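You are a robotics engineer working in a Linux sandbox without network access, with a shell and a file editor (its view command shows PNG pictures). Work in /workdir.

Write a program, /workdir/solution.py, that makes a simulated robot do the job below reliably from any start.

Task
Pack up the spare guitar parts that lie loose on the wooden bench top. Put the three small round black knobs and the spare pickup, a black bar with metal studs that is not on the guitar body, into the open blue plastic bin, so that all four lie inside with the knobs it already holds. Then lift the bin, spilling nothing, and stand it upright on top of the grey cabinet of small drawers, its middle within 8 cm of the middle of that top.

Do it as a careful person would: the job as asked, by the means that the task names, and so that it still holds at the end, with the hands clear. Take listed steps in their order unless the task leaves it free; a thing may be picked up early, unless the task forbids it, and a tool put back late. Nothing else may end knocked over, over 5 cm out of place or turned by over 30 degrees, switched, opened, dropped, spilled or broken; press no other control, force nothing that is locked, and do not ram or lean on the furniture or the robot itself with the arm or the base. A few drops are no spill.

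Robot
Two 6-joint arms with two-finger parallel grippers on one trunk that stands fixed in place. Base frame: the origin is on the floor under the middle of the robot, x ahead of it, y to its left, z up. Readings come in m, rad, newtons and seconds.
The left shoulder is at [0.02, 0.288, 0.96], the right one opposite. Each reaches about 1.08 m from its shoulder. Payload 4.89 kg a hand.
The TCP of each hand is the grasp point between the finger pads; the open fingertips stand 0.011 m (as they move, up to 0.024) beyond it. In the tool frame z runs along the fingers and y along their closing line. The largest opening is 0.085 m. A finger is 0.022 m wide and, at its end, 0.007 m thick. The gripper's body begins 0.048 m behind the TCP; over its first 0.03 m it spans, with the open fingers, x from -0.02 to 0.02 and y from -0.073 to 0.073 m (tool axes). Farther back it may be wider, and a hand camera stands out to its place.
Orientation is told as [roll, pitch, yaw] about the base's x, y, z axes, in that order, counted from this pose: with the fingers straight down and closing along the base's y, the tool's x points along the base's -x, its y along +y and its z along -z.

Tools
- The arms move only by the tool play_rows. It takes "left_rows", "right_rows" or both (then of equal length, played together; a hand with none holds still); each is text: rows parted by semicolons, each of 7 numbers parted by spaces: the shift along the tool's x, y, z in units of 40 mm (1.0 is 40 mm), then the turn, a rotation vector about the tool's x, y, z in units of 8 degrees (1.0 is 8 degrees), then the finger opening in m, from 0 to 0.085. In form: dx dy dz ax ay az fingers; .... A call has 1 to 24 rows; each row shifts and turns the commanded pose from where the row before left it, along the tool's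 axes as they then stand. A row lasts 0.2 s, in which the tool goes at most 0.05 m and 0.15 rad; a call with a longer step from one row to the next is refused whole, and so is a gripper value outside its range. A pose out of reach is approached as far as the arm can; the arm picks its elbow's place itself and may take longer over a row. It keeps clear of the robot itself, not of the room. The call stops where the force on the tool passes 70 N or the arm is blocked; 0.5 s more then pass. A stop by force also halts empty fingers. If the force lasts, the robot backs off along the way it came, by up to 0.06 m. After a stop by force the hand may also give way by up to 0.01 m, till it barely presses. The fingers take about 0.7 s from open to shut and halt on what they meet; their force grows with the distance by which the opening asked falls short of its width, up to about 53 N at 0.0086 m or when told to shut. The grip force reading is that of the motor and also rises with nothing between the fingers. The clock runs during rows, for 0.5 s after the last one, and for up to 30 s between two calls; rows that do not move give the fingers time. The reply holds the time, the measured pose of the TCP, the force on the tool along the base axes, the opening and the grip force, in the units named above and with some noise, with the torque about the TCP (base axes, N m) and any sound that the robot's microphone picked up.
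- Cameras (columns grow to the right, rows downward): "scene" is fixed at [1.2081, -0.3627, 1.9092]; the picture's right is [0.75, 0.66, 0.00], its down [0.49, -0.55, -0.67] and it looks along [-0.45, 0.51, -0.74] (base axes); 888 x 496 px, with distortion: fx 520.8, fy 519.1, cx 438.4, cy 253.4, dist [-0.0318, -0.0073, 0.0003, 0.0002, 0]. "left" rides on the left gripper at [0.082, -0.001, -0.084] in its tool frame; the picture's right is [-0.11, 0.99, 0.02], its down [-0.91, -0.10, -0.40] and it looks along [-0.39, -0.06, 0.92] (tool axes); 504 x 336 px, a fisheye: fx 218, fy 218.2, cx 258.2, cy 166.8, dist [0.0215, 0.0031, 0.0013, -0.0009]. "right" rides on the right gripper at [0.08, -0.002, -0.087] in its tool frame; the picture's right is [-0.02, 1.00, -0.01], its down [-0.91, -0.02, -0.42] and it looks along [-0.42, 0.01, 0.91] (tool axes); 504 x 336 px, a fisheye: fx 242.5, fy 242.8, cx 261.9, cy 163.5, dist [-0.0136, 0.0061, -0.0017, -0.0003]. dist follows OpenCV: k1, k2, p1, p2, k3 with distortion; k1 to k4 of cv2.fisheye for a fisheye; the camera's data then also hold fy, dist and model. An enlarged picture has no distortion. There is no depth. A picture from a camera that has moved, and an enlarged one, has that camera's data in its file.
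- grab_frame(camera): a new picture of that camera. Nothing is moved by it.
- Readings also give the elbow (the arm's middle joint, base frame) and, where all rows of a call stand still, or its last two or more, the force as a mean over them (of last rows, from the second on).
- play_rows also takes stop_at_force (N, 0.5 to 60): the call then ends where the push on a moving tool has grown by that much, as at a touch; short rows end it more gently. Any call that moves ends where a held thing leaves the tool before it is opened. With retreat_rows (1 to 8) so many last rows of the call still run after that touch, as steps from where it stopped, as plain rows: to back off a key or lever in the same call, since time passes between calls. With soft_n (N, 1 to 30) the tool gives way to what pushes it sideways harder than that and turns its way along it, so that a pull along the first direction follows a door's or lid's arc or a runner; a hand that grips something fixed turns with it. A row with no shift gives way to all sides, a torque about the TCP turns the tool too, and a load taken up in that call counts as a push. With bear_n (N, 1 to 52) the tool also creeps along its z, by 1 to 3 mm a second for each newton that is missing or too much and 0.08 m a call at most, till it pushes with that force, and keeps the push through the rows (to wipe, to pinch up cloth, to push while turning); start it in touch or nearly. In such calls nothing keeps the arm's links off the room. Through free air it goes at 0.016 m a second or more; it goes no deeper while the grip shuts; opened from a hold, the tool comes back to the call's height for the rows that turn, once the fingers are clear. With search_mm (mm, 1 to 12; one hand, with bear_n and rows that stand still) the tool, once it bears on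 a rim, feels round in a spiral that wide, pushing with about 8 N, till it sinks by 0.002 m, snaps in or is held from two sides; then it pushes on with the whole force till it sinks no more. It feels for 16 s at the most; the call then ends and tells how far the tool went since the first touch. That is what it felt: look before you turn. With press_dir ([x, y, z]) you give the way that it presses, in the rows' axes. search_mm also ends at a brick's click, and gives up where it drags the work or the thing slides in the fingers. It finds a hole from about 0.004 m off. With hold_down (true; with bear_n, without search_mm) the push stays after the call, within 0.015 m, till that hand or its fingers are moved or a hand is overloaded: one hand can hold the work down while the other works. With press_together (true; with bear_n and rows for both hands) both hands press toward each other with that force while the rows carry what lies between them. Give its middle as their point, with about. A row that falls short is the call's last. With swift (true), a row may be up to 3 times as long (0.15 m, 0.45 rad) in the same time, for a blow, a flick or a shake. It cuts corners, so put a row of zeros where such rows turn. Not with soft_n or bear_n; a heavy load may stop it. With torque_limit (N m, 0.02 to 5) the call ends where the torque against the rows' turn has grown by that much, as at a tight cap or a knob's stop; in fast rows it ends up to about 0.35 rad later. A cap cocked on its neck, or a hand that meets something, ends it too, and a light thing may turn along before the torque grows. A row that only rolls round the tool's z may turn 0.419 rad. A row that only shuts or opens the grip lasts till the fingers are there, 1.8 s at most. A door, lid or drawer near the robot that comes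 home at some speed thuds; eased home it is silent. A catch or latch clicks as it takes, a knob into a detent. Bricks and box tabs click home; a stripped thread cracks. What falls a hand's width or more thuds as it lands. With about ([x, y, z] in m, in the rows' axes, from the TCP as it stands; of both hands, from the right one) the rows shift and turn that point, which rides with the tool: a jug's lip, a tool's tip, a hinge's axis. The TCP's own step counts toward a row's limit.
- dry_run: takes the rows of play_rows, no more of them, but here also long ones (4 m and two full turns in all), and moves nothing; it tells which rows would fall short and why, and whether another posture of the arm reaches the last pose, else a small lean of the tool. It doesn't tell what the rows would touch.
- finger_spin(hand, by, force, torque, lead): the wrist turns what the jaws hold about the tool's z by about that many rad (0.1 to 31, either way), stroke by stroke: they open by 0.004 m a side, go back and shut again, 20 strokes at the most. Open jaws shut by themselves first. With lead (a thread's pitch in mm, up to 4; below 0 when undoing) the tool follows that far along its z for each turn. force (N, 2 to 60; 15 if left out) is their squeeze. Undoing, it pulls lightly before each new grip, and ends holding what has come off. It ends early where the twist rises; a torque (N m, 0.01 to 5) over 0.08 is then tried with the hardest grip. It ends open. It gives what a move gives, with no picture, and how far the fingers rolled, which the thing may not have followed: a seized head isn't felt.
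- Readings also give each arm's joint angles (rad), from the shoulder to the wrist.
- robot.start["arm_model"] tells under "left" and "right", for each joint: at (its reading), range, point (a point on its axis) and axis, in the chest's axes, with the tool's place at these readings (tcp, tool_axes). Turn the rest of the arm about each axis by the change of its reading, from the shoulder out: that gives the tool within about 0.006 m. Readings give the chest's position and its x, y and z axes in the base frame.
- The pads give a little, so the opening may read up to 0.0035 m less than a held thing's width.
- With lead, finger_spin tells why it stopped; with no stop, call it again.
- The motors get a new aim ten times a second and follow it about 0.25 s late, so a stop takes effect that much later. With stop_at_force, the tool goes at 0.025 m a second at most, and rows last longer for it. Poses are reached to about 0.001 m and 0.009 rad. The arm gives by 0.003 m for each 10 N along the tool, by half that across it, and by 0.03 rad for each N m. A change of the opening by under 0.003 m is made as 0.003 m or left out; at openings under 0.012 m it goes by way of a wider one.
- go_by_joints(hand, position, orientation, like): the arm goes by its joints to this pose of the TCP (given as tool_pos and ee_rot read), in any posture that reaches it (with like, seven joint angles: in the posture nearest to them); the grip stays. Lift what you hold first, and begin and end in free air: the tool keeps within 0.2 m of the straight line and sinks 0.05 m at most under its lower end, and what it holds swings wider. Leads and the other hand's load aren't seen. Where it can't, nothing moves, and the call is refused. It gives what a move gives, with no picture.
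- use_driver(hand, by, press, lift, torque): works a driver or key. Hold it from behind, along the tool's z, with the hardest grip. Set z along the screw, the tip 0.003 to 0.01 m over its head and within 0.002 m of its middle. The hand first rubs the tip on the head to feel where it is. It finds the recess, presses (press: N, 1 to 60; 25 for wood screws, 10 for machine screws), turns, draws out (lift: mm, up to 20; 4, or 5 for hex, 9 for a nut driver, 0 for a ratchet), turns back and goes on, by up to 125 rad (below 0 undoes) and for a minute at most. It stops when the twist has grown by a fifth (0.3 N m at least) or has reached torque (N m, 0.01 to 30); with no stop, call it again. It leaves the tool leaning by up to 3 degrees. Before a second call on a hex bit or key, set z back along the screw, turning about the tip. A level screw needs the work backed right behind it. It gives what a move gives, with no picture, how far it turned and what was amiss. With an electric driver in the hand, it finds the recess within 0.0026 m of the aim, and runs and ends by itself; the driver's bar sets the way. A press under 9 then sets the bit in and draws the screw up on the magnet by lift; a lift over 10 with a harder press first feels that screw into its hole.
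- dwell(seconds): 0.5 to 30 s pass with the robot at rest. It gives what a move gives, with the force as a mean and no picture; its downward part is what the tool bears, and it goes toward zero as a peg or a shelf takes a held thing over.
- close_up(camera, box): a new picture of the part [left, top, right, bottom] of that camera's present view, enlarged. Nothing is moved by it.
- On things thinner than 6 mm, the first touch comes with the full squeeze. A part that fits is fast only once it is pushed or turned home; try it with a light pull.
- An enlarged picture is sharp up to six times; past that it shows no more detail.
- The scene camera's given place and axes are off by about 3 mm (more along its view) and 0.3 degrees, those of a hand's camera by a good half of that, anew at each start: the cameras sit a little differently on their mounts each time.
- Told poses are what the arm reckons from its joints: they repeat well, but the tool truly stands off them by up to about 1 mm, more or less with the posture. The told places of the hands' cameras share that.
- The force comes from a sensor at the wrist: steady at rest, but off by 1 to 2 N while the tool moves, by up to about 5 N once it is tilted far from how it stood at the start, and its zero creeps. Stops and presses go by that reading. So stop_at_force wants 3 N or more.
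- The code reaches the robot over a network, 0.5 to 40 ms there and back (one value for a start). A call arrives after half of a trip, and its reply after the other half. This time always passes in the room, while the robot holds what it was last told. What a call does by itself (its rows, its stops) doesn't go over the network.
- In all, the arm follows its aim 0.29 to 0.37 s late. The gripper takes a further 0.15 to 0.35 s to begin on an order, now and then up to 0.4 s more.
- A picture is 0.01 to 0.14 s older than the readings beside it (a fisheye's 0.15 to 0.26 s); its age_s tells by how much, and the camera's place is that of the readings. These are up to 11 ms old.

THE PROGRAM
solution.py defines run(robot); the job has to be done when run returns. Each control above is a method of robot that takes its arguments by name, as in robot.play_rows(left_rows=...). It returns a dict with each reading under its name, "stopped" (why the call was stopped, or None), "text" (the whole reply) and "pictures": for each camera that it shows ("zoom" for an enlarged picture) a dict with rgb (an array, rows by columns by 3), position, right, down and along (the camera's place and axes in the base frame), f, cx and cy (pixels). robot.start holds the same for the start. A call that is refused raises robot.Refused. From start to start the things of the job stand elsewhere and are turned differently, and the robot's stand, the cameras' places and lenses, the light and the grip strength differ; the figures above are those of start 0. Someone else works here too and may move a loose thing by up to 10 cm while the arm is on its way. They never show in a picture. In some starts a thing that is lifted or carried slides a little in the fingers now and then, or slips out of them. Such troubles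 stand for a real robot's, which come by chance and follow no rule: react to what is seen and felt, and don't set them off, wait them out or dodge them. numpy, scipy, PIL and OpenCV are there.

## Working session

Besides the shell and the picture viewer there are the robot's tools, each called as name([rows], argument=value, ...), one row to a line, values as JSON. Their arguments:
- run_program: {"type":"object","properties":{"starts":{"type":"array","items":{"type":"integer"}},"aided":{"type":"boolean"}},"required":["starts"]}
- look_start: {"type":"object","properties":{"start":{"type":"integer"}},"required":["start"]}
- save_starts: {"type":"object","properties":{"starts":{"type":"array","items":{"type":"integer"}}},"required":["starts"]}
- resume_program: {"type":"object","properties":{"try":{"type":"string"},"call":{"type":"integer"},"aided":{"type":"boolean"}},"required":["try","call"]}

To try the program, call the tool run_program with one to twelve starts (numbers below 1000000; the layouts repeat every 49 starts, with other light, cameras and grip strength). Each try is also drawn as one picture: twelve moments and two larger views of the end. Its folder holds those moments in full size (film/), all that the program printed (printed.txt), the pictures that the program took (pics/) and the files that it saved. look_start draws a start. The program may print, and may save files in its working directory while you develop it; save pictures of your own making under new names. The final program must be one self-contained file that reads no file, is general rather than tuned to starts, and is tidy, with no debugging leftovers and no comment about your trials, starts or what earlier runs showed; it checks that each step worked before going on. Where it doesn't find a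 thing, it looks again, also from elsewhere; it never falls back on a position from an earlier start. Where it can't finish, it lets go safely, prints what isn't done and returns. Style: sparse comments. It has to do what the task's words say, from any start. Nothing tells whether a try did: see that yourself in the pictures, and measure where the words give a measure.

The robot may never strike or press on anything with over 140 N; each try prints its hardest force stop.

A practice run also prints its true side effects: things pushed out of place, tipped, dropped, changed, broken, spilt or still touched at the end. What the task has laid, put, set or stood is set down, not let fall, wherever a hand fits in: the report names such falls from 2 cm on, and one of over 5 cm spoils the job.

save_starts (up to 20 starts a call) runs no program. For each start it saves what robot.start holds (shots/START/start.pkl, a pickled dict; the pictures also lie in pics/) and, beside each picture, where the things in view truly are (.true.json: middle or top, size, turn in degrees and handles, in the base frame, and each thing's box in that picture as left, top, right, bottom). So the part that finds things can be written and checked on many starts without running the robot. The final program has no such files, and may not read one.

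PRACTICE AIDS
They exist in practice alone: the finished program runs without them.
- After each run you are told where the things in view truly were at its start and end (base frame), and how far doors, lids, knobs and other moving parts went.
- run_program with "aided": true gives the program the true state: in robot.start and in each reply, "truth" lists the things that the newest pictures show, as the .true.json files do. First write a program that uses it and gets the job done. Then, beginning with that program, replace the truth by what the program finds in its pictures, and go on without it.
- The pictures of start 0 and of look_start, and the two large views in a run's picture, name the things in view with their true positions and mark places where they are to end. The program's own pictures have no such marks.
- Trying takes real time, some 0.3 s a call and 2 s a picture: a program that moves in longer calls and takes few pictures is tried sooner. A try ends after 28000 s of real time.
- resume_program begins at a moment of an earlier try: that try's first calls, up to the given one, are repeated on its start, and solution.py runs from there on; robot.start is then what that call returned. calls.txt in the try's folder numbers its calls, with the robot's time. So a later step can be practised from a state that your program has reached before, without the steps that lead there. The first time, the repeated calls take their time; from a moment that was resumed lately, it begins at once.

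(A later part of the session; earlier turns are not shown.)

```bash
cd /workdir && cat src/40_plans.py
```

```text
# ---------------------------------------------------------------- planning

Choice = namedtuple("Choice", "cost pose")
Carry = namedtuple("Carry", "cost arm start end")
Pinch = namedtuple("Pinch", "width gap row half_size")  # gap: tips over the bench; row: preferred x in the bin
PINCHES = {"knob": Pinch(0.0215, 0.0015, -0.088, (KNOB_RADIUS, KNOB_RADIUS, KNOB_HEIGHT / 2)),
           "pickup": Pinch(0.02, 0.006, -0.045, (PICKUP_X, PICKUP_Y, PICKUP_HEIGHT / 2))}
PICK_PLAY, RELEASE_PLAY, WALL_OPENING = 0.017, 0.008, 0.045


def by_cost(choice):
    return choice.cost


def shortfall(value, wanted):
    return np.maximum(1 - value / wanted, 0)


def cheapest(cost, poses, possible):
    if not possible.any():
        return Choice(np.inf, None)
    best = np.where(possible, cost, np.inf).argmin()
    return Choice(cost[best], poses[best])


def part_hull(part):
    """Points round the part's bottom, then the same round its top."""
    x, y, z = PINCHES[part.kind].half_size
    ring = heading(np.arange(8) * np.pi / 4) if part.kind == "knob" else combinations(np.linspace(-1, 1, 8), [-1, 1], [0])
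    return part.body.to_world(np.vstack([ring, ring + 2 * UP]) * [x, y, z])


def crowding(hand, room, height):
    """A penalty for having points of the hand over other things: the lower, the worse."""
    weight = np.interp(hand[..., 2] - height, [0.02, 0.05, 0.06, 0.2], [1, 0.5, 0.12, 0.05])
    penalty = np.minimum(shortfall(room(hand), 0.004), 4) * weight
    return penalty.max(-1) + 5 * penalty.mean(-1)


def plan_pick(arm, part, lean, bin_, room, failed):
    body, pinch = part.body, PINCHES[part.kind]
    width = pinch.width * body.scale
    yaw, aside = combinations(body.yaw + np.arange(0, 360, 10 if part.kind == "knob" else 180) * DEG,
                              [-0.004, 0, 0.004]).T
    poses = np.outer(yaw, [0, 0, 0, 1, 0, 0]) + [0, 0, 0, 0, lean, 0]
    pad = tool_to_world(poses, UP * tip_length(width) + [(0, 0, -0.005), (0.011, 0, 0), (-0.011, 0, 0)])
    poses[:, :3] = body.foot + aside[:, None] * heading(yaw) - pad[:, 0]
    poses[:, 2] = body.foot[2] + pinch.gap - pad[..., 2].min(1)
    hand = tool_to_world(poses, arm.outline(width + PICK_PLAY))
    from_bin = distance_to_bin(bin_, hand).min(1)
    slack = np.minimum(arm.slack(poses), arm.slack(shifted(poses, UP * 0.16)))
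    cost = (3 * lean ** 2 + 60 * abs(aside) + 0.5 * crowding(hand, room, body.foot[2]) + 2 * shortfall(from_bin, 0.025)
            + shortfall(slack, 0.03) + 0.05 * abs(arm.posture(poses).twist))
    for pose in failed:
        cost += (level_distance(pose, poses) < 0.03) * (0.5 + np.cos(2 * (yaw - pose[3])) + 0.2 * np.cos(yaw - pose[3]))
    return cheapest(cost, poses, (from_bin > 0.006) & (slack > 0))


def plan_release(arm, kind, held, bin_, floor_room, failed=()):
    """Where to let go of the points `held` (tool axes): low over free floor, with the hand clear of the walls."""
    opening, row = PINCHES[kind].width * bin_.scale + RELEASE_PLAY, PINCHES[kind].row
    angles = combinations(np.arange(-180, 180, 15), np.arange(-30, 31, 6), np.arange(-24, 25, 6)) * DEG
    angles = angles[np.hypot(angles[:, 1], angles[:, 2]) < 32 * DEG]
    turn = np.swapaxes(rotation(angles) @ FINGERS_DOWN, 1, 2)
    middle, half = held.mean(0), len(held) // 2
    part, hand = (held - middle) @ turn, (arm.outline(opening) - middle) @ turn
    tips = (combinations([-0.011, 0, 0.011], np.outer([-1, 1], opening / 2 + np.array([0, 0.012])).ravel(),
                         [tip_length(opening)]) - middle) @ turn
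    both = np.concatenate([part, hand], 1)
    rise = part[:, half] - part[:, 0]
    tilt = np.arccos(np.clip(unit(rise)[:, 2], -1, 1))
    places = combinations(np.arange(-0.105, 0.09, 0.006), np.arange(-0.056, 0.057, 0.004), [0])
    places = places[np.argsort(shortfall(floor_room(places), 0.012) + places[:, 0])[:330]] * bin_.scale
    inner = (np.array([BIN_X, BIN_Y]) - BIN_WALL) * bin_.scale
    best = Choice(np.inf, None)
    for fall, fall_cost in ((0.004, 0), (0.009, 0.2), (0.014, 0.6), (0.018, 1.5), (0.03, 5)):
        if fall_cost > best.cost:
            break
        z = BIN_WALL * bin_.scale + np.linalg.norm(rise[0]) / 2 + fall
        inside = (both[..., 2:] + z < BIN_RIM * bin_.scale + 0.004) * both[..., :2]
        clearance = np.minimum(inner + places[:, :2] + inside.min(1)[:, None],
                               inner - places[:, :2] - inside.max(1)[:, None]).min(-1)
        off_floor = both[..., 2].min(1) + z > BIN_WALL * bin_.scale + 0.001
        way, place = np.nonzero((clearance > 0.002) & (off_floor & (tilt < 40 * DEG))[:, None])
        if not len(way):
            continue
        spots = places[place] + UP * z
        poses = np.hstack([bin_.to_world((spots - middle @ turn[way]) / bin_.scale), angles[way] + [bin_.yaw, 0, 0]])
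        room = floor_room((spots[:, None] + part[way, :half]) / bin_.scale).min(1)
        tip_room = floor_room((spots[:, None] + tips[way]) / bin_.scale)
        tip_room = np.maximum(tip_room, tips[way, :, 2] + z - 0.025 * bin_.scale).min(1)
        cost = (fall_cost + 2.5 * shortfall(clearance[way, place], 0.009) + 1.5 * shortfall(room, 0.005)
                + 0.5 * shortfall(tip_room, 0.004) + 2 * tilt[way] ** 2
                + 35 * np.clip(spots[:, 0] / bin_.scale - row, 0, 0.05))
        for pose in failed:
            cost += 2.0 * (level_distance(pose, poses) < 0.012) * (abs(wrap(poses[:, 3:] - pose[3:])).max(1) < 0.3)
        order = np.lexsort([cost, way])
        few = order[np.arange(len(way)) - np.searchsorted(way, way[order]) < 12]
        slack = np.minimum(arm.slack(poses[few]), arm.slack(shifted(poses[few], UP * 0.16)))
        best = min(best, cheapest(cost[few] + shortfall(slack, 0.025), poses[few], slack > 0), key=by_cost)
    return best


def plan_transfer(arm, part, bin_, room, floor_room, failed=()):
    """The pick that is best together with the release that it allows."""
    picks = [plan_pick(arm, part, lean, bin_, room, failed) for lean in np.arange(-36, 37, 12) * DEG]
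    best = Choice(np.inf, None)
    for pick in sorted(picks, key=by_cost)[:3]:
        if pick.cost < best.cost:
            release = plan_release(arm, part.kind, world_to_tool(pick.pose, part_hull(part)), bin_, floor_room)
            if pick.cost + release.cost < best.cost:
                best = Choice(pick.cost + release.cost, pick.pose)
    return best


def wall_grips(arm, scale):
    """Poses that pinch the rim of a bin standing at the origin, as deep as the hand fits, with their costs."""
    x, y = (BIN_X - BIN_WALL / 2) * scale, (BIN_Y - BIN_WALL / 2) * scale
    spots = [(-way * short, side * y, np.arccos(way), 8 * short)
             for side in (-1, 1) for way in (-1, 1) for short in (0, 0.02, 0.035, 0.05)]
    spots += [(-x, 0, way * np.pi / 2, 0.5) for way in (-1, 1)]
    bin_, hand = Body.upright(np.zeros(3), 0, scale), arm.outline(WALL_OPENING)
    depths = np.arange(0.02, -0.001, -0.002)
    grips, costs = [], []
    for *place, yaw, cost in spots:
        for lean in np.arange(0, 71, 5) * DEG:
            poses = np.array([[*place, BIN_RIM * scale - depth, yaw, lean, 0] for depth in depths])
            fits = distance_to_bin_walls(bin_, tool_to_world(poses, hand)).min(1) > 0.002
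            if fits.any():
                grips.append(poses[fits.argmax()])
                costs.append(cost + 0.3 * lean + 1.2 * shortfall(depths[fits.argmax()], 0.02) ** 2)
    return np.array(grips), np.array(costs)


def at_stands(points, stands):
    """The points, turned and moved to each stand [x, y, z, yaw]."""
    return points @ np.swapaxes(rotation(np.outer(stands[:, 3], [1, 0, 0])), 1, 2) + stands[:, None, :3]


def bin_footprints(stands, scale):
    return at_stands(scale * combinations(np.linspace(-BIN_X, BIN_X, 14), np.linspace(-BIN_Y, BIN_Y, 9), [0]), stands)


def grips_at(grips, stands):
    poses = np.tile(grips, (len(stands), 1, 1))
    poses[..., :3] = at_stands(grips[:, :3], stands)
    poses[..., 3] += stands[:, 3:]
    return poses


def headroom(arm, poses, cabinet):
    """How far the wrist keeps from the space over the cabinet that a shelf may take up."""
    joints = cabinet.to_local(arm.posture(poses).joints)
    return cabinet.scale * box_distance(joints, (-0.3, -0.04, CABINET_HEIGHT + 0.27), (2, 1, 2)).min(-1) - 0.075


def plan_carry(arm, bin_, stands, stand_costs, height, cabinet):
    """The best grip and stand to take the bin to, with its foot at this height on the way."""
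    grips, costs = wall_grips(arm, bin_.scale)
    starts = grips_at(grips, np.array([[*bin_.foot, bin_.yaw]]))[0]
    ends = grips_at(grips, stands)
    lifted, arriving = shifted(starts, UP * min(0.06, height - bin_.foot[2])), at_height(ends, grips[:, 2] + height)
    start_slack = np.minimum(arm.slack(starts), arm.slack(lifted))
    end_slack = np.min([arm.slack(ends), arm.slack(arriving), headroom(arm, arriving, cabinet)], axis=0)
    cost = costs + stand_costs[:, None] + 0.6 * shortfall(start_slack, 0.025) + 0.8 * shortfall(end_slack, 0.025)
    cost[(end_slack < 0) | (start_slack < 0)] = np.inf
    for stand, grip in zip(*np.unravel_index(np.argsort(cost, axis=None)[:200], cost.shape)):
        if np.isinf(cost[stand, grip]):
            break
        path = arm.route([lifted[grip], at_height(lifted[grip], arriving[stand, grip, 2]), arriving[stand, grip]], 0.03)
        if min(arm.slack(path).min(), headroom(arm, path, cabinet).min()) > -0.003:
            return Carry(cost[stand, grip], arm, starts[grip], ends[stand, grip])
    return Carry(np.inf, arm, None, None)


def plan_shelving(arm, bin_, cabinet):
    along, forward, turn = combinations([0, 0.02, -0.02, 0.04, -0.04], [0, -0.015], np.arange(0, 360, 7.5) * DEG).T
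    feet = cabinet.to_world(np.stack([along, forward, np.full_like(along, CABINET_HEIGHT)], 1))
    costs = 8 * abs(along) + 15 * abs(forward) + 0.3 * abs(np.sin(turn))
    return plan_carry(arm, bin_, np.column_stack([feet, cabinet.yaw + turn]), costs, feet[0, 2] + 0.04, cabinet)
```

```bash
cd /workdir && cat src/50_job.py
```

```text
# ---------------------------------------------------------------- the job

class Job:
    SURE = 1.55  # the score from which a dark thing counts as one of the parts

    def __init__(self, robot):
        self.robot = robot
        self.arms = [Arm(robot, "left"), Arm(robot, "right")]
        self.bin = self.bench = self.cabinet = self.contents = None
        self.missing = {"knob": 3, "pickup": 1}
        self.leads, self.dismissed, self.failed_picks = [], [], []
        self.surveys = 0
        self.taken_from = None  # the pose and opening with which the held thing can be put back
        self.unconfirmed = None  # the kind of part that left the bench and was not yet seen in the bin
        self.room_before_loss = None
        self.shelved = False

    # ---- moving and looking

    @property
    def safe_height(self):
        return self.bin.foot[2] + BIN_RIM * self.bin.scale + 0.035

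    def use(self, arm):
        self.arm = arm
        for other in self.arms:
            if other is not arm and np.linalg.norm(other.pose[:3] - other.rest_pose[:3]) > 0.02:
                other.travel(other.rest_pose, self.safe_height)

    def in_reach(self, points):
        return np.min([level_distance(points, arm.base) for arm in self.arms], axis=0) < 0.92

    def scene(self):
        return View(self.robot.grab_frame(camera="scene")["pictures"]["scene"])

    def look_at(self, target, distance, radius, direction=-UP):
        options = [(*arm.viewpoint(target, direction, distance, self.safe_height + 0.04), arm) for arm in self.arms]
        cost, pose, arm = min(options, key=lambda option: option[0] + 0.15 * (option[2] is not self.arm))
        if np.isinf(cost):
            raise Setback("no camera can be brought to a place that has to be seen")
        self.use(arm)
        arm.opening = 0.085
        arm.travel(pose, self.safe_height + 0.03)
        return arm.zoom(target, radius)

    def lay_out(self, corner, margin):
        self.bench = Bench(corner)
        for arm, other in zip(self.arms, self.arms[::-1]):
            arm.keep_shoulder_off(self.bench, margin)
            other.posts = arm.resting_posts()

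    def overviews(self):
        """Pictures from all three cameras, first as the hands stand and then from other places."""
        yield [self.scene()] + [arm.look() for arm in self.arms]
        for turn, lean in ((0, 20), (40, 25), (-40, 25)):
            for arm in self.arms:
                arm.travel(np.array([0.5, arm.side * 0.22, arm.base[2] + 0.42, turn * DEG, lean * DEG, 0]), 0)
            yield [self.scene()] + [arm.look() for arm in self.arms]

    # ---- getting to know the place

    def find_bench(self):
        for views in self.overviews():
            bin_ = spot_bin(views)
            corner = bin_ and spot_corner(views, bin_)
            if corner:
                break
        else:
            raise Setback("the blue bin was not found on a bench")
        self.bin = bin_
        self.lay_out(corner, 0.025)
        self.bench.update(self.look_at(corner.to_world([0.25, 0.18, 0]), 0.4, 0.28), bin_)
        bin_.foot[2] = self.feel_bench()
        self.bin = fit_bin(views, bin_, [0, 1, 3, 6], (0.03, 0.02, 0.01))[0]
        self.lay_out(spot_corner(views, self.bin) or replace(corner, foot=at_height(corner.foot, bin_.foot[2])), 0.003)
        self.measure_bin([0, 1, 3, 6])

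    def feel_bench(self):
        arm, spots = self.arm, self.bench.chart.points[::8, ::8].reshape(-1, 3)
        poses = np.hstack([spots + UP * tip_length(0.02), np.zeros_like(spots)])
        merit = np.min([self.bench.room()(spots), 0.4 * distance_to_bin(self.bin, spots) - 0.02,
                        2 * arm.slack(poses)], axis=0)
        if merit.max() < 0.025:
            raise Setback("no bare spot was seen on the bench")
        pose = poses[merit.argmax()]
        arm.opening = 0.02
        arm.travel(shifted(pose, UP * 0.06), self.safe_height)
        if arm.feel_down(shifted(pose, -UP * 0.08)) < 0.002:
            raise Setback("the bench top was not felt")
        height = arm.pose[2] - tip_length(arm.width)
        arm.go(shifted(pose, UP * 0.16))
        return height

    def find_cabinet(self):
        views = []
        ahead = self.bench.corner.yaw
        for arm, sign in zip(self.arms, (1, -1)):
            self.use(arm)
            for swing, turn in ((-25, 35), (20, 10), (0, 60), (0, -20)):
                place = arm.base + 0.45 * heading(ahead + (40 + sign * swing) * DEG)
                direction = unit(heading(ahead + (45 + sign * turn) * DEG) - 0.7 * UP)
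                target = at_height(place, self.bench.height + 0.5) + 0.5 * direction
                cost, pose = arm.viewpoint(target, direction, 0.5, self.bench.height + 0.42)
                if np.isinf(cost):
                    continue
                arm.opening = 0.085
                arm.travel(pose, self.safe_height)
                views.append(arm.look())
                cabinet = len(views) > 1 and spot_cabinet(views[-2:], self.bench, self.bin.scale)
                if cabinet:
                    close = arm.zoom(cabinet.to_world(UP * CABINET_HEIGHT / 2), 0.33)
                    cabinet, share = fit_cabinet(views[-2:] + [close, self.scene()], cabinet)
                    if share > 0.6:
                        self.cabinet = cabinet
                        return
        raise Setback("the drawer cabinet was not found")

    def refit_bin(self, views, free=(0, 1, 3)):
        """Update the bin's place from these pictures; returns by how much it was off."""
        bin_, share = fit_bin(views, self.bin, list(free), (0.015, 0.008, 0.004, 0.004))
        if share < 0.4 or blue_overlap(views, bin_) < 0.7:
            bin_ = search_bin(views + [self.scene()], self.bin.foot, self.bin.scale, [0, 1, 3])[0]
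            bin_, share = fit_bin(views, bin_, list(free))
            if share < 0.3 or blue_overlap(views, bin_) < 0.6:
                raise Setback("the bin is not where it was last seen")
        corners = combinations([-BIN_X, BIN_X], [-BIN_Y, BIN_Y], [0])
        change = level_distance(bin_.to_world(corners), self.bin.to_world(corners)).max()
        self.bin = bin_
        return change

    def spot_bin_again(self):
        found = next(filter(None, map(spot_bin, self.overviews())), None)
        if found:
            self.bin = Body.upright(at_height(found.foot, self.bench.height), found.yaw, self.bin.scale)

    def measure_bin(self, free=(0, 1, 3)):
        """Look into the bin from above; returns the floor area that is newly covered."""
        for _ in range(4):
            view = self.look_at(self.bin.to_world([-0.01, 0, BIN_RIM]), 0.28, 0.19)
            try:
                if self.refit_bin([view], free) < 0.03:
                    break
            except Setback:
                self.spot_bin_again()
        else:
            raise Setback("the bin was not seen standing on the bench")
        self.bench.update(view, self.bin)
        before, self.contents = self.contents, bin_contents(view, self.bin)
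        if before is None:
            return 0.0
        return large_patches(self.contents & ~ndimage.binary_dilation(before, disc(4)), 100).sum() * BIN_FLOOR.cell ** 2

    # ---- finding the parts

    def parts_in(self, view, middle, radius):
        plan = Plan(at_height(middle, self.bench.height), radius, 0.002)
        allowed = (self.bench.from_edge(plan.points) > -0.01) & (distance_to_bin(self.bin, plan.points) > 0)
        allowed &= sample(bin_silhouette(view, self.bin), view.project(plan.points)) < 0.5
        parts = spot_parts(view, plan, allowed, self.bin.scale)
        if self.room_before_loss:
            # A fallen part may hide its markings, but it lies where nothing was before.
            parts = [part._replace(score=part.score + 0.65 * (self.room_before_loss(part.body.foot) > 0.01))
                     for part in parts]
        return parts

    def scan(self, middle, distance, radius, direction=-UP):
        view = self.look_at(middle, distance, radius, direction)
        self.bench.update(view, self.bin)
        parts = self.parts_in(view, middle, radius * 1.1)
        self.leads += [part for part in parts if self.in_reach(part.body.foot)]
        return parts

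    def survey(self):
        steps = np.arange((0.15, 0.06, 0.24)[self.surveys % 3], 1.2, 0.28)
        spots = self.bench.corner.to_world(combinations(steps, steps, [0]))
        from_cabinet = box_distance(self.cabinet.to_local(spots), (-CABINET_X, -CABINET_Y, -1), (CABINET_X, 1, 1))
        self.surveys += 1
        self.leads, self.dismissed = [], []
        for spot in sorted(spots[self.in_reach(spots) & (from_cabinet > 0.25)], key=lambda spot: -spot[1]):
            self.scan(spot, 0.44, 0.27)

    def forget(self, place):
        self.leads = [lead for lead in self.leads if level_distance(lead.body.foot, place) > 0.02]

    def follow_leads(self, kind):
        """Look closely at the likeliest places until a part of this kind is certain."""
        for _ in range(6):
            leads = [lead for lead in self.leads if lead.kind == kind and lead.score > 0.8
                     and all(level_distance(lead.body.foot, place) > 0.015 for place in self.dismissed)]
            if not leads:
                break
            place = max(leads, key=lambda lead: lead.score).body.foot
            for direction in (-UP, 0.25 * unit(place * [1, 1, 0]) - UP):
                near = [part for part in self.scan(place, 0.3, 0.13, direction)
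                        if part.kind == kind and level_distance(part.body.foot, place) < 0.04]
                best = max(near, key=lambda part: part.score, default=None)
                if best is None:
                    break
                if best.score > self.SURE:
                    return best
            else:
                self.dismissed += [part.body.foot for part in near]
            self.forget(place)
        return None

    def find_part(self, kind):
        for _ in range(3):
            part = self.follow_leads(kind)
            if part:
                return part
            self.survey()
        raise Setback(f"no loose {kind} was found")

    # ---- packing the parts

    def transfer_for(self, part, bin_, room):
        floor_room = BIN_FLOOR.room(~self.contents)
        plans = [(plan_transfer(arm, part, bin_, room, floor_room, self.failed_picks), arm) for arm in self.arms]
        return min(plans, key=lambda plan: plan[0].cost + 0.2 * (plan[1] is not self.arm))

    def pack(self, kind):
        part = self.find_part(kind)
        room = self.bench.room()
        choice, arm = self.transfer_for(part, self.bin, room)
        wanted = min(choice.cost - 1.5, 5)
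        if choice.cost > 4.5 and self.shift_bin(part.body.foot,
                                                lambda bin_: self.transfer_for(part, bin_, room)[0].cost < wanted):
            return
        if choice.pose is None:
            raise Setback(f"a {kind} lies where no hand can take it to the bin")
        self.use(arm)
        self.pick(part, choice.pose)
        self.put_in_bin(kind, world_to_tool(choice.pose, part_hull(part)))

    def holds(self, kind):
        return 0.6 < self.arm.width / (PINCHES[kind].width * self.bin.scale) < 1.25

    def pick(self, part, pose):
        arm, place = self.arm, part.body.foot
        above = at_height(pose, self.safe_height + arm.hanging(pose))
        arm.opening = 0.085
        arm.travel(above, self.safe_height)
        if distance_to_bin(self.bin, place) < 0.2 and self.refit_bin([arm.look(), self.scene()]) > 0.015:
            raise Setback("the bin has moved")
        seen = self.parts_in(arm.zoom(place, 0.09), place, 0.06)
        if not any(other.kind == part.kind and level_distance(other.body.foot, place) < 0.007 for other in seen):
            raise Setback(f"the {part.kind} has moved")
        opening = arm.opening = PINCHES[part.kind].width * part.body.scale + PICK_PLAY
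        arm.go(shifted(pose, UP * 0.06), step=0.02)
        self.failed_picks.append(pose)
        if arm.feel_down(pose) > 0.004:
            raise Setback(f"the fingers met something on the way down to the {part.kind}")
        self.taken_from = pose, opening
        arm.grip(0)
        if not self.holds(part.kind):
            raise Setback(f"the {part.kind} was not gripped")
        self.failed_picks.pop()
        self.unconfirmed = part.kind
        self.forget(place)
        self.bench.clear(part_hull(part))
        arm.go(above, step=0.03)

    def put_in_bin(self, kind, held):
        arm, failed = self.arm, []
        opening = PINCHES[kind].width * self.bin.scale + RELEASE_PLAY
        floor_room = BIN_FLOOR.room(~self.contents)
        for _ in range(6):
            pose, planned_for = plan_release(arm, kind, held, self.bin, floor_room, failed).pose, self.bin
            if pose is None:
                break
            height = self.safe_height + arm.hanging(pose)
            arm.travel(at_height(pose, height), self.safe_height)
            if self.refit_bin([arm.look([held])]) > 0.012:
                continue
            pose = carried_along(pose, planned_for, self.bin)
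            arm.go(at_height(pose, height - 0.015))
            arm.feel_down(pose, force=3)
            if not self.holds(kind):
                raise Setback(f"the {kind} slipped out of the fingers")
            if arm.pose[2] - pose[2] < 0.006:
                arm.grip(opening)
                self.taken_from = None
                arm.go(at_height(pose, height), step=0.015)
                return
            failed.append(pose)
            arm.go(at_height(pose, height), step=0.015)
        raise Setback(f"the {kind} could not be lowered into the bin")

    def confirm(self):
        """Count the part that left the bench if the bin has gained it."""
        gained = self.measure_bin()
        kind, self.unconfirmed = self.unconfirmed, None
        x, y, _ = PINCHES[kind].half_size
        if gained < 1.1 * x * y:
            self.room_before_loss = self.bench.room_among_known_things()
            raise Setback(f"the {kind} has not arrived in the bin")
        self.missing[kind] -= 1

    # ---- moving the bin

    def carry_bin(self, carry, height):
        """Take the bin by its rim, carry it with its foot at this height and set it down by touch."""
        _, arm, start, end = carry
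        planned_for = self.bin
        self.use(arm)
        arm.opening = WALL_OPENING
        arm.travel(shifted(start, UP * 0.06), self.safe_height)
        if self.refit_bin([arm.look(), self.scene()]) > 0.012:
            raise Setback("the bin has moved")
        self.bin = planned_for
        if arm.feel_down(start) > 0.005:
            raise Setback("the fingers met something on the way down to the bin's rim")
        unloaded = arm.upward_force()
        self.taken_from = start, WALL_OPENING
        if not 0.0005 < arm.grip(0) < 0.009:
            raise Setback("the bin's wall was not gripped")
        rise = height - self.bin.foot[2]
        arm.go(shifted(start, UP * min(rise, 0.06)), step=0.012)
        if unloaded - arm.upward_force() < 1:
            raise Setback("the bin did not come up with the hand")
        arriving = at_height(end, start[2] + rise)
        arm.go(at_height(start, arriving[2]), arriving, step=0.025)
        arm.feel_down(shifted(end, -UP * 0.02), force=6)
        self.bin = moved_with(self.bin, start, end)
        arm.grip(WALL_OPENING)
        self.taken_from = None
        clear = shifted(end, UP * 0.065 - 0.04 * heading(end[3]))
        arm.go(shifted(end, UP * 0.035), clear, step=0.015)
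        arm.go(shifted(clear, 0.25 * unit((arm.base - end[:3]) * [1, 1, 0])))

    def shift_bin(self, goal, is_better):
        """Move the bin to a clear place on the bench that passes the test; tells whether there was one."""
        bin_, steps = self.bin, np.arange(-0.4, 0.41, 0.02)
        now = np.array([*bin_.foot, bin_.yaw])
        stands = now + combinations(steps, steps, [0], np.arange(-90, 91, 15) * DEG)
        stands = stands[self.bench.room()(bin_footprints(stands, bin_.scale)).min(1) > 0.015]
        base = min((arm.base for arm in self.arms), key=lambda base: level_distance(base, goal))
        effort = (abs(level_distance(stands, base) - 0.66) + 0.3 * level_distance(stands, now)
                  + 0.03 * abs(stands[:, 3] - now[3]))
        stands = stands[np.argsort(effort)]
        for _ in range(12):
            if not len(stands):
                break
            stand = stands[0]
            way = bin_footprints(np.linspace(now, stand, 12)[2:], bin_.scale)
            height = bin_.foot[2] + (0.025 if self.bench.room_among_known_things()(way).min() > 0.005 else 0.065)
            carry = min((plan_carry(arm, bin_, stand[None], np.zeros(1), height, self.cabinet) for arm in self.arms),
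                        key=by_cost)
            if carry.start is not None and is_better(Body.upright(stand[:3], stand[3], bin_.scale)):
                self.carry_bin(carry, height)
                self.measure_bin()
                return True
            stands = stands[level_distance(stands, stand) + 0.08 * abs(stands[:, 3] - stand[3]) > 0.06]
        return False

    def shelve_bin(self):
        def best_carry(bin_):
            return min((plan_shelving(arm, bin_, self.cabinet) for arm in self.arms), key=by_cost)

        top = self.cabinet.to_world(UP * CABINET_HEIGHT)
        on_bench = self.bin.foot[2] < self.bench.height + 0.1
        if on_bench:
            self.measure_bin()
        elif self.stands_on(top):
            self.shelved = True
            return
        carry = best_carry(self.bin)
        wanted = min(carry.cost - 1, 4)
        if carry.cost > 3.5 and on_bench and self.shift_bin(top, lambda bin_: best_carry(bin_).cost < wanted):
            return
        if carry.start is None:
            raise Setback("no grip takes the bin to the cabinet")
        self.carry_bin(carry, top[2] + 0.04)

    def stands_on(self, top):
        direction = unit((top - self.arm.base) * [1, 1, 0]) - 0.4 * UP
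        views = [self.look_at(top + UP * BIN_RIM / 2, 0.48, 0.24, direction), self.scene()]
        self.bin.foot[2] = top[2]
        try:
            self.refit_bin(views)
        except Setback:
            self.bin.foot[2] = self.bench.height
            self.spot_bin_again()
            raise
        tilt = fit_bin(views, self.bin, [0, 1, 2, 3, 4, 5])[0].angles[1:]
        return level_distance(self.bin.foot, top) < 0.068 and abs(tilt).max() < 10 * DEG

    # ---- the whole

    def let_go(self):
        """Put back whatever is held and raise the hand."""
        arm = self.arm
        if self.taken_from:
            (pose, opening), self.taken_from = self.taken_from, None
            if arm.width > 0.001 and np.linalg.norm(arm.pose[:3] - pose[:3]) > 0.01:
                arm.travel(shifted(pose, UP * 0.05), self.safe_height)
                arm.feel_down(pose)
            arm.grip(opening)
        if self.bin:
            arm.try_go(at_height(arm.pose, max(arm.pose[2], self.safe_height + arm.hanging(arm.pose))), step=0.02)

    def next_step(self):
        if self.contents is None:
            self.find_bench()
        elif self.cabinet is None:
            self.find_cabinet()
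        elif self.unconfirmed:
            self.confirm()
        elif any(self.missing.values()):
            self.pack("knob" if self.missing["knob"] else "pickup")
        else:
            self.shelve_bin()

    def work(self):
        setbacks = 0
        while not self.shelved and setbacks < 6:
            try:
                self.next_step()
            except (Setback, self.robot.Refused) as setback:
                setbacks += 1
                print(f"Setback: {setback}.")
                self.let_go()


def run(robot):
    Job(robot).work()
```

```bash
cd /workdir && cat src/20_view.py src/21_bin.py src/22_bench.py src/23_cabinet.py src/24_parts.py
```

```text
# ---------------------------------------------------------------- pictures

def blur(image, sigma):
    return cv2.GaussianBlur(image, (0, 0), sigma)


def disc(radius):
    size = 2 * int(round(radius)) + 1
    return cv2.getStructuringElement(cv2.MORPH_ELLIPSE, (size, size))


def sample(image, pixels):
    """Bilinear lookup at any array of pixels; zero outside the image."""
    count = pixels[..., 0].size
    padded = np.zeros((max(1, -(-count // 1024)) * 1024, 2), np.float32)
    padded[:count] = np.clip(pixels.reshape(-1, 2), -9999, 9999)
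    values = cv2.remap(image, padded.reshape(-1, 1024, 2), None, cv2.INTER_LINEAR)
    return values.reshape((-1,) + image.shape[2:])[:count].reshape(pixels.shape[:-1] + image.shape[2:])


class View:
    """A picture with its camera. `hidden` lists point clouds whose outlines block the sight."""

    def __init__(self, picture, hidden=()):
        self.position = np.asarray(picture["position"], float)
        self.axes = np.stack([picture["right"], picture["down"], picture["along"]], 1)
        self.focal = np.array([picture["f"], picture.get("fy", picture["f"])])
        self.centre = np.array([picture["cx"], picture["cy"]])
        self.dist = picture.get("dist")
        self.fisheye = picture.get("model") == "fisheye"
        self.rgb = blur(picture["rgb"].astype(np.float32), 0.7)
        red, green, blue = np.moveaxis(self.rgb, -1, 0)
        self.blueness = (blue - np.maximum(red, green)) / (blue + 10)
        self.blue = np.clip((self.blueness - 0.07) / 0.1, 0, 1)
        self.clear = self._clear_pixels(hidden)

    def _clear_pixels(self, hidden):
        blocked = np.zeros(self.rgb.shape[:2], np.uint8)
        if self.fisheye:
            offsets = grid(*map(np.arange, blocked.shape))[..., ::-1] - self.centre
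            blocked[np.linalg.norm(offsets / self.focal, axis=-1) > 1.08] = 1
        for cloud in hidden:
            ahead = cloud[(cloud - self.position) @ self.axes[:, 2] > 0.01]
            if len(ahead) > 2:
                cv2.fillConvexPoly(blocked, cv2.convexHull(self.pixels(ahead)), 1)
        return 1 - cv2.dilate(blocked, disc(5)).astype(np.float32)

    def project(self, points):
        x, y, z = np.moveaxis((np.asarray(points) - self.position) @ self.axes, -1, 0)
        k = self.dist
        if self.fisheye:
            radius = np.hypot(x, y) + 1e-12
            angle = np.minimum(np.arctan2(radius, z), 1.5)
            gain = angle * np.polyval([*k[3::-1], 1], angle ** 2) / radius
            u, v = x * gain, y * gain
        else:
            u, v = x / np.maximum(z, 1e-3), y / np.maximum(z, 1e-3)
            if k is not None:
                r2 = np.minimum(u * u + v * v, 2)
                gain = np.polyval([k[4], k[1], k[0], 1], r2)
                u, v = (u * gain + 2 * k[2] * u * v + k[3] * (r2 + 2 * u * u),
                        v * gain + 2 * k[3] * u * v + k[2] * (r2 + 2 * v * v))
        return np.stack([u, v], -1) * self.focal + self.centre - 0.5

    def pixels(self, points):
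        return np.clip(self.project(points), -9999, 9999).round().astype(np.int32)

    def sees(self, pixels):
        return sample(self.clear, pixels) > 0.99

    def pixel_size(self, points):
        return np.linalg.norm(points - self.position, axis=-1) / self.focal[0]

    def edge_normals(self, points, directions):
        along = unit(self.project(points + 0.001 * directions) - self.project(points))
        return along[..., ::-1] * [1, -1]


def colour_edge_strength(view, pixels, normals):
    """The step in brightness and, with more weight, in tint across the normals."""
    step = np.log((sample(view.rgb, pixels + 1.5 * normals) + 20) / (sample(view.rgb, pixels - 1.5 * normals) + 20))
    mean = step.mean(-1)
    return 25 * np.hypot(mean, 3 * np.linalg.norm(step - mean[..., None], axis=-1))


def fit_to_edges(views, body, edges_of, strength_of, free, reaches):
    """Move the body until its edges lie on those in the pictures.

    `free` indexes [x, y, z, yaw, lean, roll, scale]; `reaches` are the search distances of the passes.
    Returns the body and the share of its visible edge points that found a match.
    """
    def moved(values):
        change = np.zeros(7)
        change[free] = values
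        return body.nudged(change)

    def misses(values):
        trial = moved(values)
        return np.concatenate([((view.project(trial.to_world(local)) - found) * normals).sum(1) * size
                               for view, local, found, normals, size in matches] + [0.02 * values])

    share = 0.0
    for reach in reaches:
        matches, visible = [], 0
        for view in views:
            local, normals = edges_of(view, body)
            if not len(local):
                continue
            world = body.to_world(local)
            pixels, size = view.project(world), view.pixel_size(world)
            span = int(np.clip(reach / np.median(size), 3, 60))
            steps = np.arange(-span, span + 0.1, 0.5)
            lines = pixels[:, None] + steps[:, None] * normals[:, None]
            strength = strength_of(view, lines, normals[:, None]) * view.sees(lines)
            best = (strength * (1 - 0.6 * (steps / span) ** 2)).argmax(1)
            rows = np.arange(len(best))
            good = strength[rows, best] > 1
            visible += view.sees(pixels).sum()
            matches.append((view, local[good], lines[rows, best][good], normals[good], size[good]))
        if sum(len(match[1]) for match in matches) < 15:
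            return body, 0.0
        result = optimize.least_squares(misses, np.zeros(len(free)), loss="cauchy", f_scale=reach / 4,
                                        x_scale=0.01, max_nfev=8)
        body = moved(result.x)
        share = min(1.0, (abs(result.fun[:-len(free)]) < reach / 2).sum() / max(visible, 30))
    return body, share


# ---------------------------------------------------------------- seeing the bin

def bin_silhouette(view, bin_):
    mask = np.zeros(view.blue.shape, np.float32)
    for outline in BIN_OUTLINES:
        cv2.fillPoly(mask, [view.pixels(bin_.to_world(outline))], 1)
    return mask


def bin_contour(view, bin_):
    local, directions = BIN_EDGES
    world = bin_.to_world(local)
    pixels, normals = view.project(world), view.edge_normals(world, directions @ rotation(bin_.angles).T)
    mask = bin_silhouette(view, bin_)
    outward = sample(mask, pixels - 3 * normals) - sample(mask, pixels + 3 * normals)
    keep = (abs(outward) > 0.9) & view.sees(pixels - 3 * normals) & view.sees(pixels + 3 * normals)
    return local[keep], (normals * np.sign(outward)[:, None])[keep]


def blue_edge_strength(view, pixels, normals):
    step = np.linalg.norm(sample(view.rgb, pixels + normals) - sample(view.rgb, pixels - normals), axis=-1)
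    ends = sample(view.blue, pixels - 3 * normals) - sample(view.blue, pixels + 3 * normals)
    return step * ends * view.sees(pixels + 3 * normals) / 5


def blue_overlap(views, bin_):
    shares = []
    for view in views:
        mask = bin_silhouette(view, bin_)
        near = cv2.dilate(mask, np.ones((41, 41), np.uint8)) * view.clear
        union = (np.maximum(mask, view.blue) * near).sum()
        if union > 300:
            shares.append((mask * view.blue * near).sum() / union)
    return np.mean(shares) if shares else 0.0


def fit_bin(views, bin_, free, reaches=(0.02, 0.01, 0.005, 0.004)):
    return fit_to_edges(views, bin_, bin_contour, blue_edge_strength, free, reaches)


def search_bin(views, foot, scale, free):
    """Fit the bin near a place without knowing which way it faces."""
    fits = [fit_bin(views, Body.upright(foot, yaw, scale), [0, 1, 3], (0.05, 0.04, 0.03))[0]
            for yaw in np.arange(8) * np.pi / 4]
    fits = [fit_bin(views, fit, free, (0.03, 0.02, 0.015)) for fit in fits]
    return max(fits, key=lambda fit: blue_overlap(views, fit[0]) + 0.3 * fit[1])


def spot_bin(views):
    """The bin where most views agree on a blue volume of its size, or None."""
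    cells = grid(np.arange(0.2, 1.3, 0.025), np.arange(-1, 1, 0.025), np.arange(0.6, 1.25, 0.025))
    votes = np.sort([sample(np.clip(view.blueness / 0.3, 0, 1) ** 2 * view.clear, view.project(cells))
                     for view in views], axis=0)
    density = ndimage.uniform_filter(votes[-2] * votes.sum(0), 5)
    if density.max() < 0.2:
        return None
    middle = cells[density > 0.85 * density.max()].mean(0)
    bin_, share = search_bin(views, middle - UP * BIN_RIM / 2, 1.0, [0, 1, 2, 3, 6])
    return bin_ if share > 0.4 and 0.7 < bin_.scale < 1.3 else None


# ---------------------------------------------------------------- seeing the bench

class Plan:
    """A square grid on a level plane, on which pictures are laid out as seen from above."""

    def __init__(self, middle, half, cell):
        self.middle, self.cell, self.count = np.array(middle, float), cell, int(half / cell)
        steps = np.arange(-self.count, self.count + 1) * cell
        self.points = grid(steps, steps, [0])[:, :, 0] + self.middle

    def picture(self, view):
        pixels = view.project(self.points)
        spread = 0.4 * self.cell / view.pixel_size(self.middle)
        return sample(blur(view.rgb, spread) if spread > 0.6 else view.rgb, pixels), view.sees(pixels)

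    def room(self, free):
        """A function for the distance from points to the nearest cell that is not free; negative inside those."""
        distances = self.cell * (ndimage.distance_transform_edt(free) - ndimage.distance_transform_edt(~free))
        distances = distances.astype(np.float32)
        return lambda points: sample(distances, (points - self.middle)[..., 1::-1] / self.cell + self.count)


def large_patches(mask, cells):
    labels, _ = ndimage.label(mask)
    return (labels > 0) & (np.bincount(labels.ravel())[labels] >= cells)


def compare_with_wood(rgb, where):
    """Brightness relative to the wood that prevails in `where`, and the distance from its tint."""
    light = rgb[..., :2].mean(-1) + 1
    wood = np.median(rgb[where & (light >= np.percentile(light[where], 55))], axis=0)
    tint = (rgb + 2) / (rgb + 2).sum(-1, keepdims=True) - wood / wood.sum()
    return light / wood[:2].mean(), np.linalg.norm(tint, axis=-1)


def wood_in(view, plan, where):
    rgb, seen = plan.picture(view)
    if (seen & where).sum() < 1500:
        return np.zeros_like(seen)
    light, tint = compare_with_wood(rgb, seen & where)
    return seen & (light > 0.6) & (light < 1.5) & (tint < 0.045)


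def corner_contour(view, corner):
    local, directions = edge_samples([[(0, 0, 0), (0.3, 0, 0)], [(0, 0, 0), (0, 0.3, 0)]], 0.008)
    return local, view.edge_normals(corner.to_world(local), directions @ rotation(corner.angles).T)


def spot_corner(views, bin_):
    """The corner, next to the robot, of the top that the bin stands on; its x and y run along the edges."""
    plan = Plan(bin_.foot, 0.95, 0.005)
    near_bin = np.linalg.norm(plan.points - bin_.foot, axis=-1) < 0.4
    near_robot = np.linalg.norm(plan.points[..., :2], axis=-1) < np.linalg.norm(bin_.foot[:2]) + 0.25
    wood = (np.sum([wood_in(view, plan, near_bin) for view in views], axis=0) >= 2) & near_robot
    points = plan.points[large_patches(ndimage.binary_opening(wood, disc(3)), 1200)]
    if len(points) < 2000:
        return None

    def edge(angle):
        depth = points @ heading(angle)
        start = np.percentile(depth, 0.3)
        return start * heading(angle), (abs(depth - start) < 0.012).sum()

    away = np.arctan2(points[:, 1].mean(), points[:, 0].mean())
    yaw = max(away + np.arange(-90, 0, 0.5) * DEG, key=lambda a: edge(a)[1] + edge(a + np.pi / 2)[1])
    corner = Body.upright(edge(yaw)[0] + edge(yaw + np.pi / 2)[0] + UP * bin_.foot[2], yaw, 1.0)
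    return fit_to_edges(views, corner, corner_contour, colour_edge_strength, [0, 1, 3], (0.025, 0.012))[0]


class Bench:
    """The bench top, with a chart of where it was last seen to be bare."""

    def __init__(self, corner):
        self.corner, self.height = corner, corner.foot[2]
        self.chart = Plan(corner.to_world([0.35, 0.35, 0]), 0.85, 0.002)
        self.on_top = self.from_edge(self.chart.points) > 0
        self.bare, self.charted = np.zeros_like(self.on_top), np.zeros_like(self.on_top)

    def from_edge(self, points):
        return self.corner.to_local(points)[..., :2].min(-1)

    def update(self, view, bin_):
        rgb, seen = self.chart.picture(view)
        behind_bin = sample(bin_silhouette(view, bin_), view.project(self.chart.points)) > 0
        seen = ndimage.binary_erosion(seen & ~behind_bin, iterations=5)
        if (seen & self.on_top).sum() > 500:
            light, tint = compare_with_wood(rgb, seen & self.on_top)
            steps = cv2.morphologyEx(np.log(rgb + 15), cv2.MORPH_GRADIENT, disc(1)).max(-1)
            things = large_patches(seen & ((steps > 0.2) | (light < 0.35) | (tint > 0.08)), 40)
            self.bare[seen] = (self.on_top & ~things)[seen]
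            self.charted |= seen
        self.bare |= self.on_top & ~seen & (distance_to_bin(bin_, self.chart.points) < 0.015)

    def clear(self, points):
        for point in points:
            self.bare |= self.on_top & (level_distance(self.chart.points, point) < 0.016)

    def room(self):
        return self.chart.room(large_patches(self.bare, 4000))

    def room_among_known_things(self):
        return self.chart.room(self.bare | ~self.charted | ~self.on_top)


# ---------------------------------------------------------------- seeing the cabinet

def cabinet_edges(step):
    """Points on the edges of the case, their directions, and the normals of the two faces that meet at each."""
    half = np.array([CABINET_X, CABINET_Y, CABINET_HEIGHT / 2])
    points, directions, faces = [], [], []
    for axis in range(3):
        along, first, second = np.roll(np.eye(3), -axis, axis=0)
        for a, b in combinations([-1, 1], [-1, 1]):
            middle = (a * first + b * second + UP) * half
            samples, ways = edge_samples([(middle - along * half, middle + along * half)], step)
            points.append(samples)
            directions.append(ways)
            faces.append(np.tile([a * first, b * second], (len(samples), 1, 1)))
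    return np.vstack(points), np.vstack(directions), np.vstack(faces)


def faces_eye(eye, points, faces):
    return (((eye[..., None, :] - points)[..., None, :] * faces).sum(-1) > 0).any(-1)


def cabinet_contour(view, cabinet):
    local, directions, faces = cabinet_edges(0.01)
    keep = faces_eye(cabinet.to_local(view.position), local, faces)
    return local[keep], view.edge_normals(cabinet.to_world(local[keep]), directions[keep] @ rotation(cabinet.angles).T)


def cabinet_likeness(view, feet, yaw, scale):
    """How well the picture's edges run along those of a cabinet standing at each of the feet."""
    log = np.log(blur(view.rgb, 1) + 20)
    slope = cv2.Sobel(log, -1, 1, 0) + 1j * cv2.Sobel(log, -1, 0, 1)
    doubled = (slope ** 2).sum(-1)
    doubled /= abs(doubled) + 0.02
    field = blur(np.stack([doubled.real, doubled.imag], -1).astype(np.float32) * view.clear[..., None], 1.5)
    turn = rotation([yaw, 0, 0])
    local, directions, faces = cabinet_edges(0.04)
    world = feet[:, None] + local * scale @ turn.T
    pixels, normals = view.project(world), view.edge_normals(world, directions @ turn.T)
    agreement = ((sample(field, pixels) @ [1, -1j]) * (normals @ [1, 1j]) ** 2).real
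    facing = faces_eye((view.position - feet) @ turn / scale, local, faces)
    inside = combinations([-0.16, -0.05, 0.05, 0.16], [0], [0.06, 0.16, 0.26]) * scale @ turn.T
    rgb = sample(blur(view.rgb, 2), view.project(feet[:, None] + inside))
    grey = (np.ptp(rgb, axis=-1) < 0.35 * rgb.max(-1)) & (rgb.max(-1) > 30)
    return (agreement * facing).sum(1) / facing.sum(1).clip(1) * grey.mean(1)


def fit_cabinet(views, cabinet, free=(0, 1, 3, 6)):
    return fit_to_edges(views, cabinet, cabinet_contour, colour_edge_strength, list(free), (0.02, 0.012, 0.008))


def spot_cabinet(views, bench, scale):
    """The grey case of the cabinet's size that stands square on the bench, or None."""
    feet = combinations(np.arange(0.2, 1.4, 0.014), np.arange(-1.3, 1.4, 0.014), [bench.height])
    feet = feet[bench.from_edge(feet) > CABINET_Y]
    yaws = bench.corner.yaw + np.array([0, np.pi / 2])
    likeness = np.array([sum(cabinet_likeness(view, feet, yaw, scale) for view in views) for yaw in yaws])
    turn, place = np.unravel_index(likeness.argmax(), likeness.shape)
    yaw = yaws[turn] + np.pi * (feet[place] @ heading(yaws[turn] + np.pi / 2) < 0)
    cabinet, share = fit_cabinet(views, Body.upright(feet[place], yaw, scale), (0, 1, 3))
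    return cabinet if likeness.max() > 0.36 * len(views) and share > 0.5 else None


# ---------------------------------------------------------------- seeing the loose parts

Part = namedtuple("Part", "kind body score")


def part_outline(kind):
    """Points round the part at half its height, with their outward normals."""
    if kind == "knob":
        normals = heading(np.arange(16) * np.pi / 8)
        return normals * KNOB_RADIUS + UP * KNOB_HEIGHT / 2, normals
    sides = combinations(np.linspace(-0.85, 0.85, 6), [-1, 1], [1])
    ends = combinations([-1, 1], [-0.3, 0, 0.3], [1])
    points = np.vstack([sides, ends]) * [PICKUP_X, PICKUP_Y, PICKUP_HEIGHT / 2]
    return points, np.vstack([sides * [0, 1, 0], ends * [1, 0, 0]])


def outline_contrast(view, kind, feet, yaws, scale, gap, enough):
    """For each foot and yaw, how much of the part's outline is black or grey within and wood without."""
    warmth = np.log((view.rgb[..., :2].max(-1) - 0.8 * view.rgb[..., 2]).clip(0) + 8)
    warmth = blur(warmth, max(0.3, gap / 3 / view.pixel_size(feet.mean(0))))
    points, normals = part_outline(kind)
    scores = []
    for turn in rotation(np.outer(yaws, [1, 0, 0])):
        within, without = (view.project(feet[:, None] + (points * scale + side * gap * normals) @ turn.T)
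                           for side in (-0.8, 1.2))
        step = (sample(warmth, without) - sample(warmth, within)) * view.sees(within) * view.sees(without)
        scores.append(np.clip(step / enough, -1, 1).mean(1))
    return np.transpose(scores)


def marking(view, kind, body):
    """How clearly the part shows its white pointer line or its row of studs."""
    light = np.log(view.rgb.mean(-1) + 15)
    if kind == "knob":
        line = grid([0.003, 0.0055, 0.008], [0, -0.003, 0.003], [KNOB_HEIGHT])[:, :, 0]
        turns = rotation(np.outer(np.arange(0, 360, 8) * DEG, [1, 0, 0]))
        shifts = combinations([-0.0015, 0, 0.0015], [-0.0015, 0, 0.0015], [0])
        points = np.einsum("tij,abj->tabi", turns, line) + shifts[:, None, None, None]
        values = sample(light, view.project(body.to_world(points)))
        return (values[..., 0] - values[..., 1:].max(-1)).min(-1).max()
    rows = grid(np.linspace(-0.036, 0.036, 72), np.linspace(-0.004, 0.004, 7), [PICKUP_HEIGHT])
    values = sample(light, view.project(body.to_world(rows))).reshape(6, 12, -1)
    return np.ptp(values, axis=1).min(0).max()


def settle_part(view, kind, body):
    for reach in (0.004, 0.0015):
        steps = np.linspace(-reach, reach, 7)
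        feet = body.foot + combinations(steps, steps, [0])
        yaws = body.yaw + (steps * 20 if kind == "pickup" else np.zeros(1))
        scores = outline_contrast(view, kind, feet, yaws, body.scale, 0.002, 3)
        place, turn = np.unravel_index(scores.argmax(), scores.shape)
        body = Body.upright(feet[place], yaws[turn], body.scale)
    return body


def spot_parts(view, plan, allowed, scale):
    """Dark things of a part's outline that lie on wood, at the allowed cells of the plan."""
    rgb, seen = plan.picture(view)
    if (seen & allowed).sum() < 500:
        return []
    light, tint = compare_with_wood(rgb, seen & allowed)
    wood = (seen & (light > 0.45) & (tint < 0.06)).astype(np.float32)
    dark = blur(light, 0.004 / plan.cell) < 0.68
    feet = plan.points[seen & allowed & dark & (blur(wood, 0.02 / plan.cell) > 0.3)]
    parts = []
    for kind, yaws in (("pickup", np.arange(0, 180, 6) * DEG), ("knob", np.zeros(1))) if len(feet) else ():
        scores = outline_contrast(view, kind, feet, yaws, scale, 0.0045, 0.6)
        for pickup in parts:
            scores[(abs(pickup.body.to_local(feet)) < [PICKUP_X, PICKUP_Y + 0.003, 1]).all(1)] = 0
        while scores.max() > 0.6:
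            place, turn = np.unravel_index(scores.argmax(), scores.shape)
            body = settle_part(view, kind, Body.upright(feet[place], yaws[turn], scale))
            parts.append(Part(kind, body, scores.max() + marking(view, kind, body)))
            scores[np.linalg.norm(feet - feet[place], axis=1) < (0.016 if kind == "knob" else 0.04)] = 0
    return parts


BIN_FLOOR = Plan([0, 0, 0.012], 0.13, 0.001)


def bin_contents(view, bin_):
    """The cells of BIN_FLOOR on which something lies."""
    pixels = view.project(bin_.to_world(BIN_FLOOR.points))
    inside = (abs(BIN_FLOOR.points[..., :2]) < [BIN_X - 0.006, BIN_Y - 0.006]).all(-1) & view.sees(pixels)
    blueness, blue = sample(view.blueness, pixels), sample(view.rgb[..., 2], pixels)
    around = cv2.medianBlur(blue.astype(np.uint8), 61)
    odd = inside & ((blueness < 0.65 * np.median(blueness[inside])) | (blue < 0.6 * around))
    return large_patches(ndimage.binary_fill_holes(ndimage.binary_closing(odd, disc(2))), 40)
```

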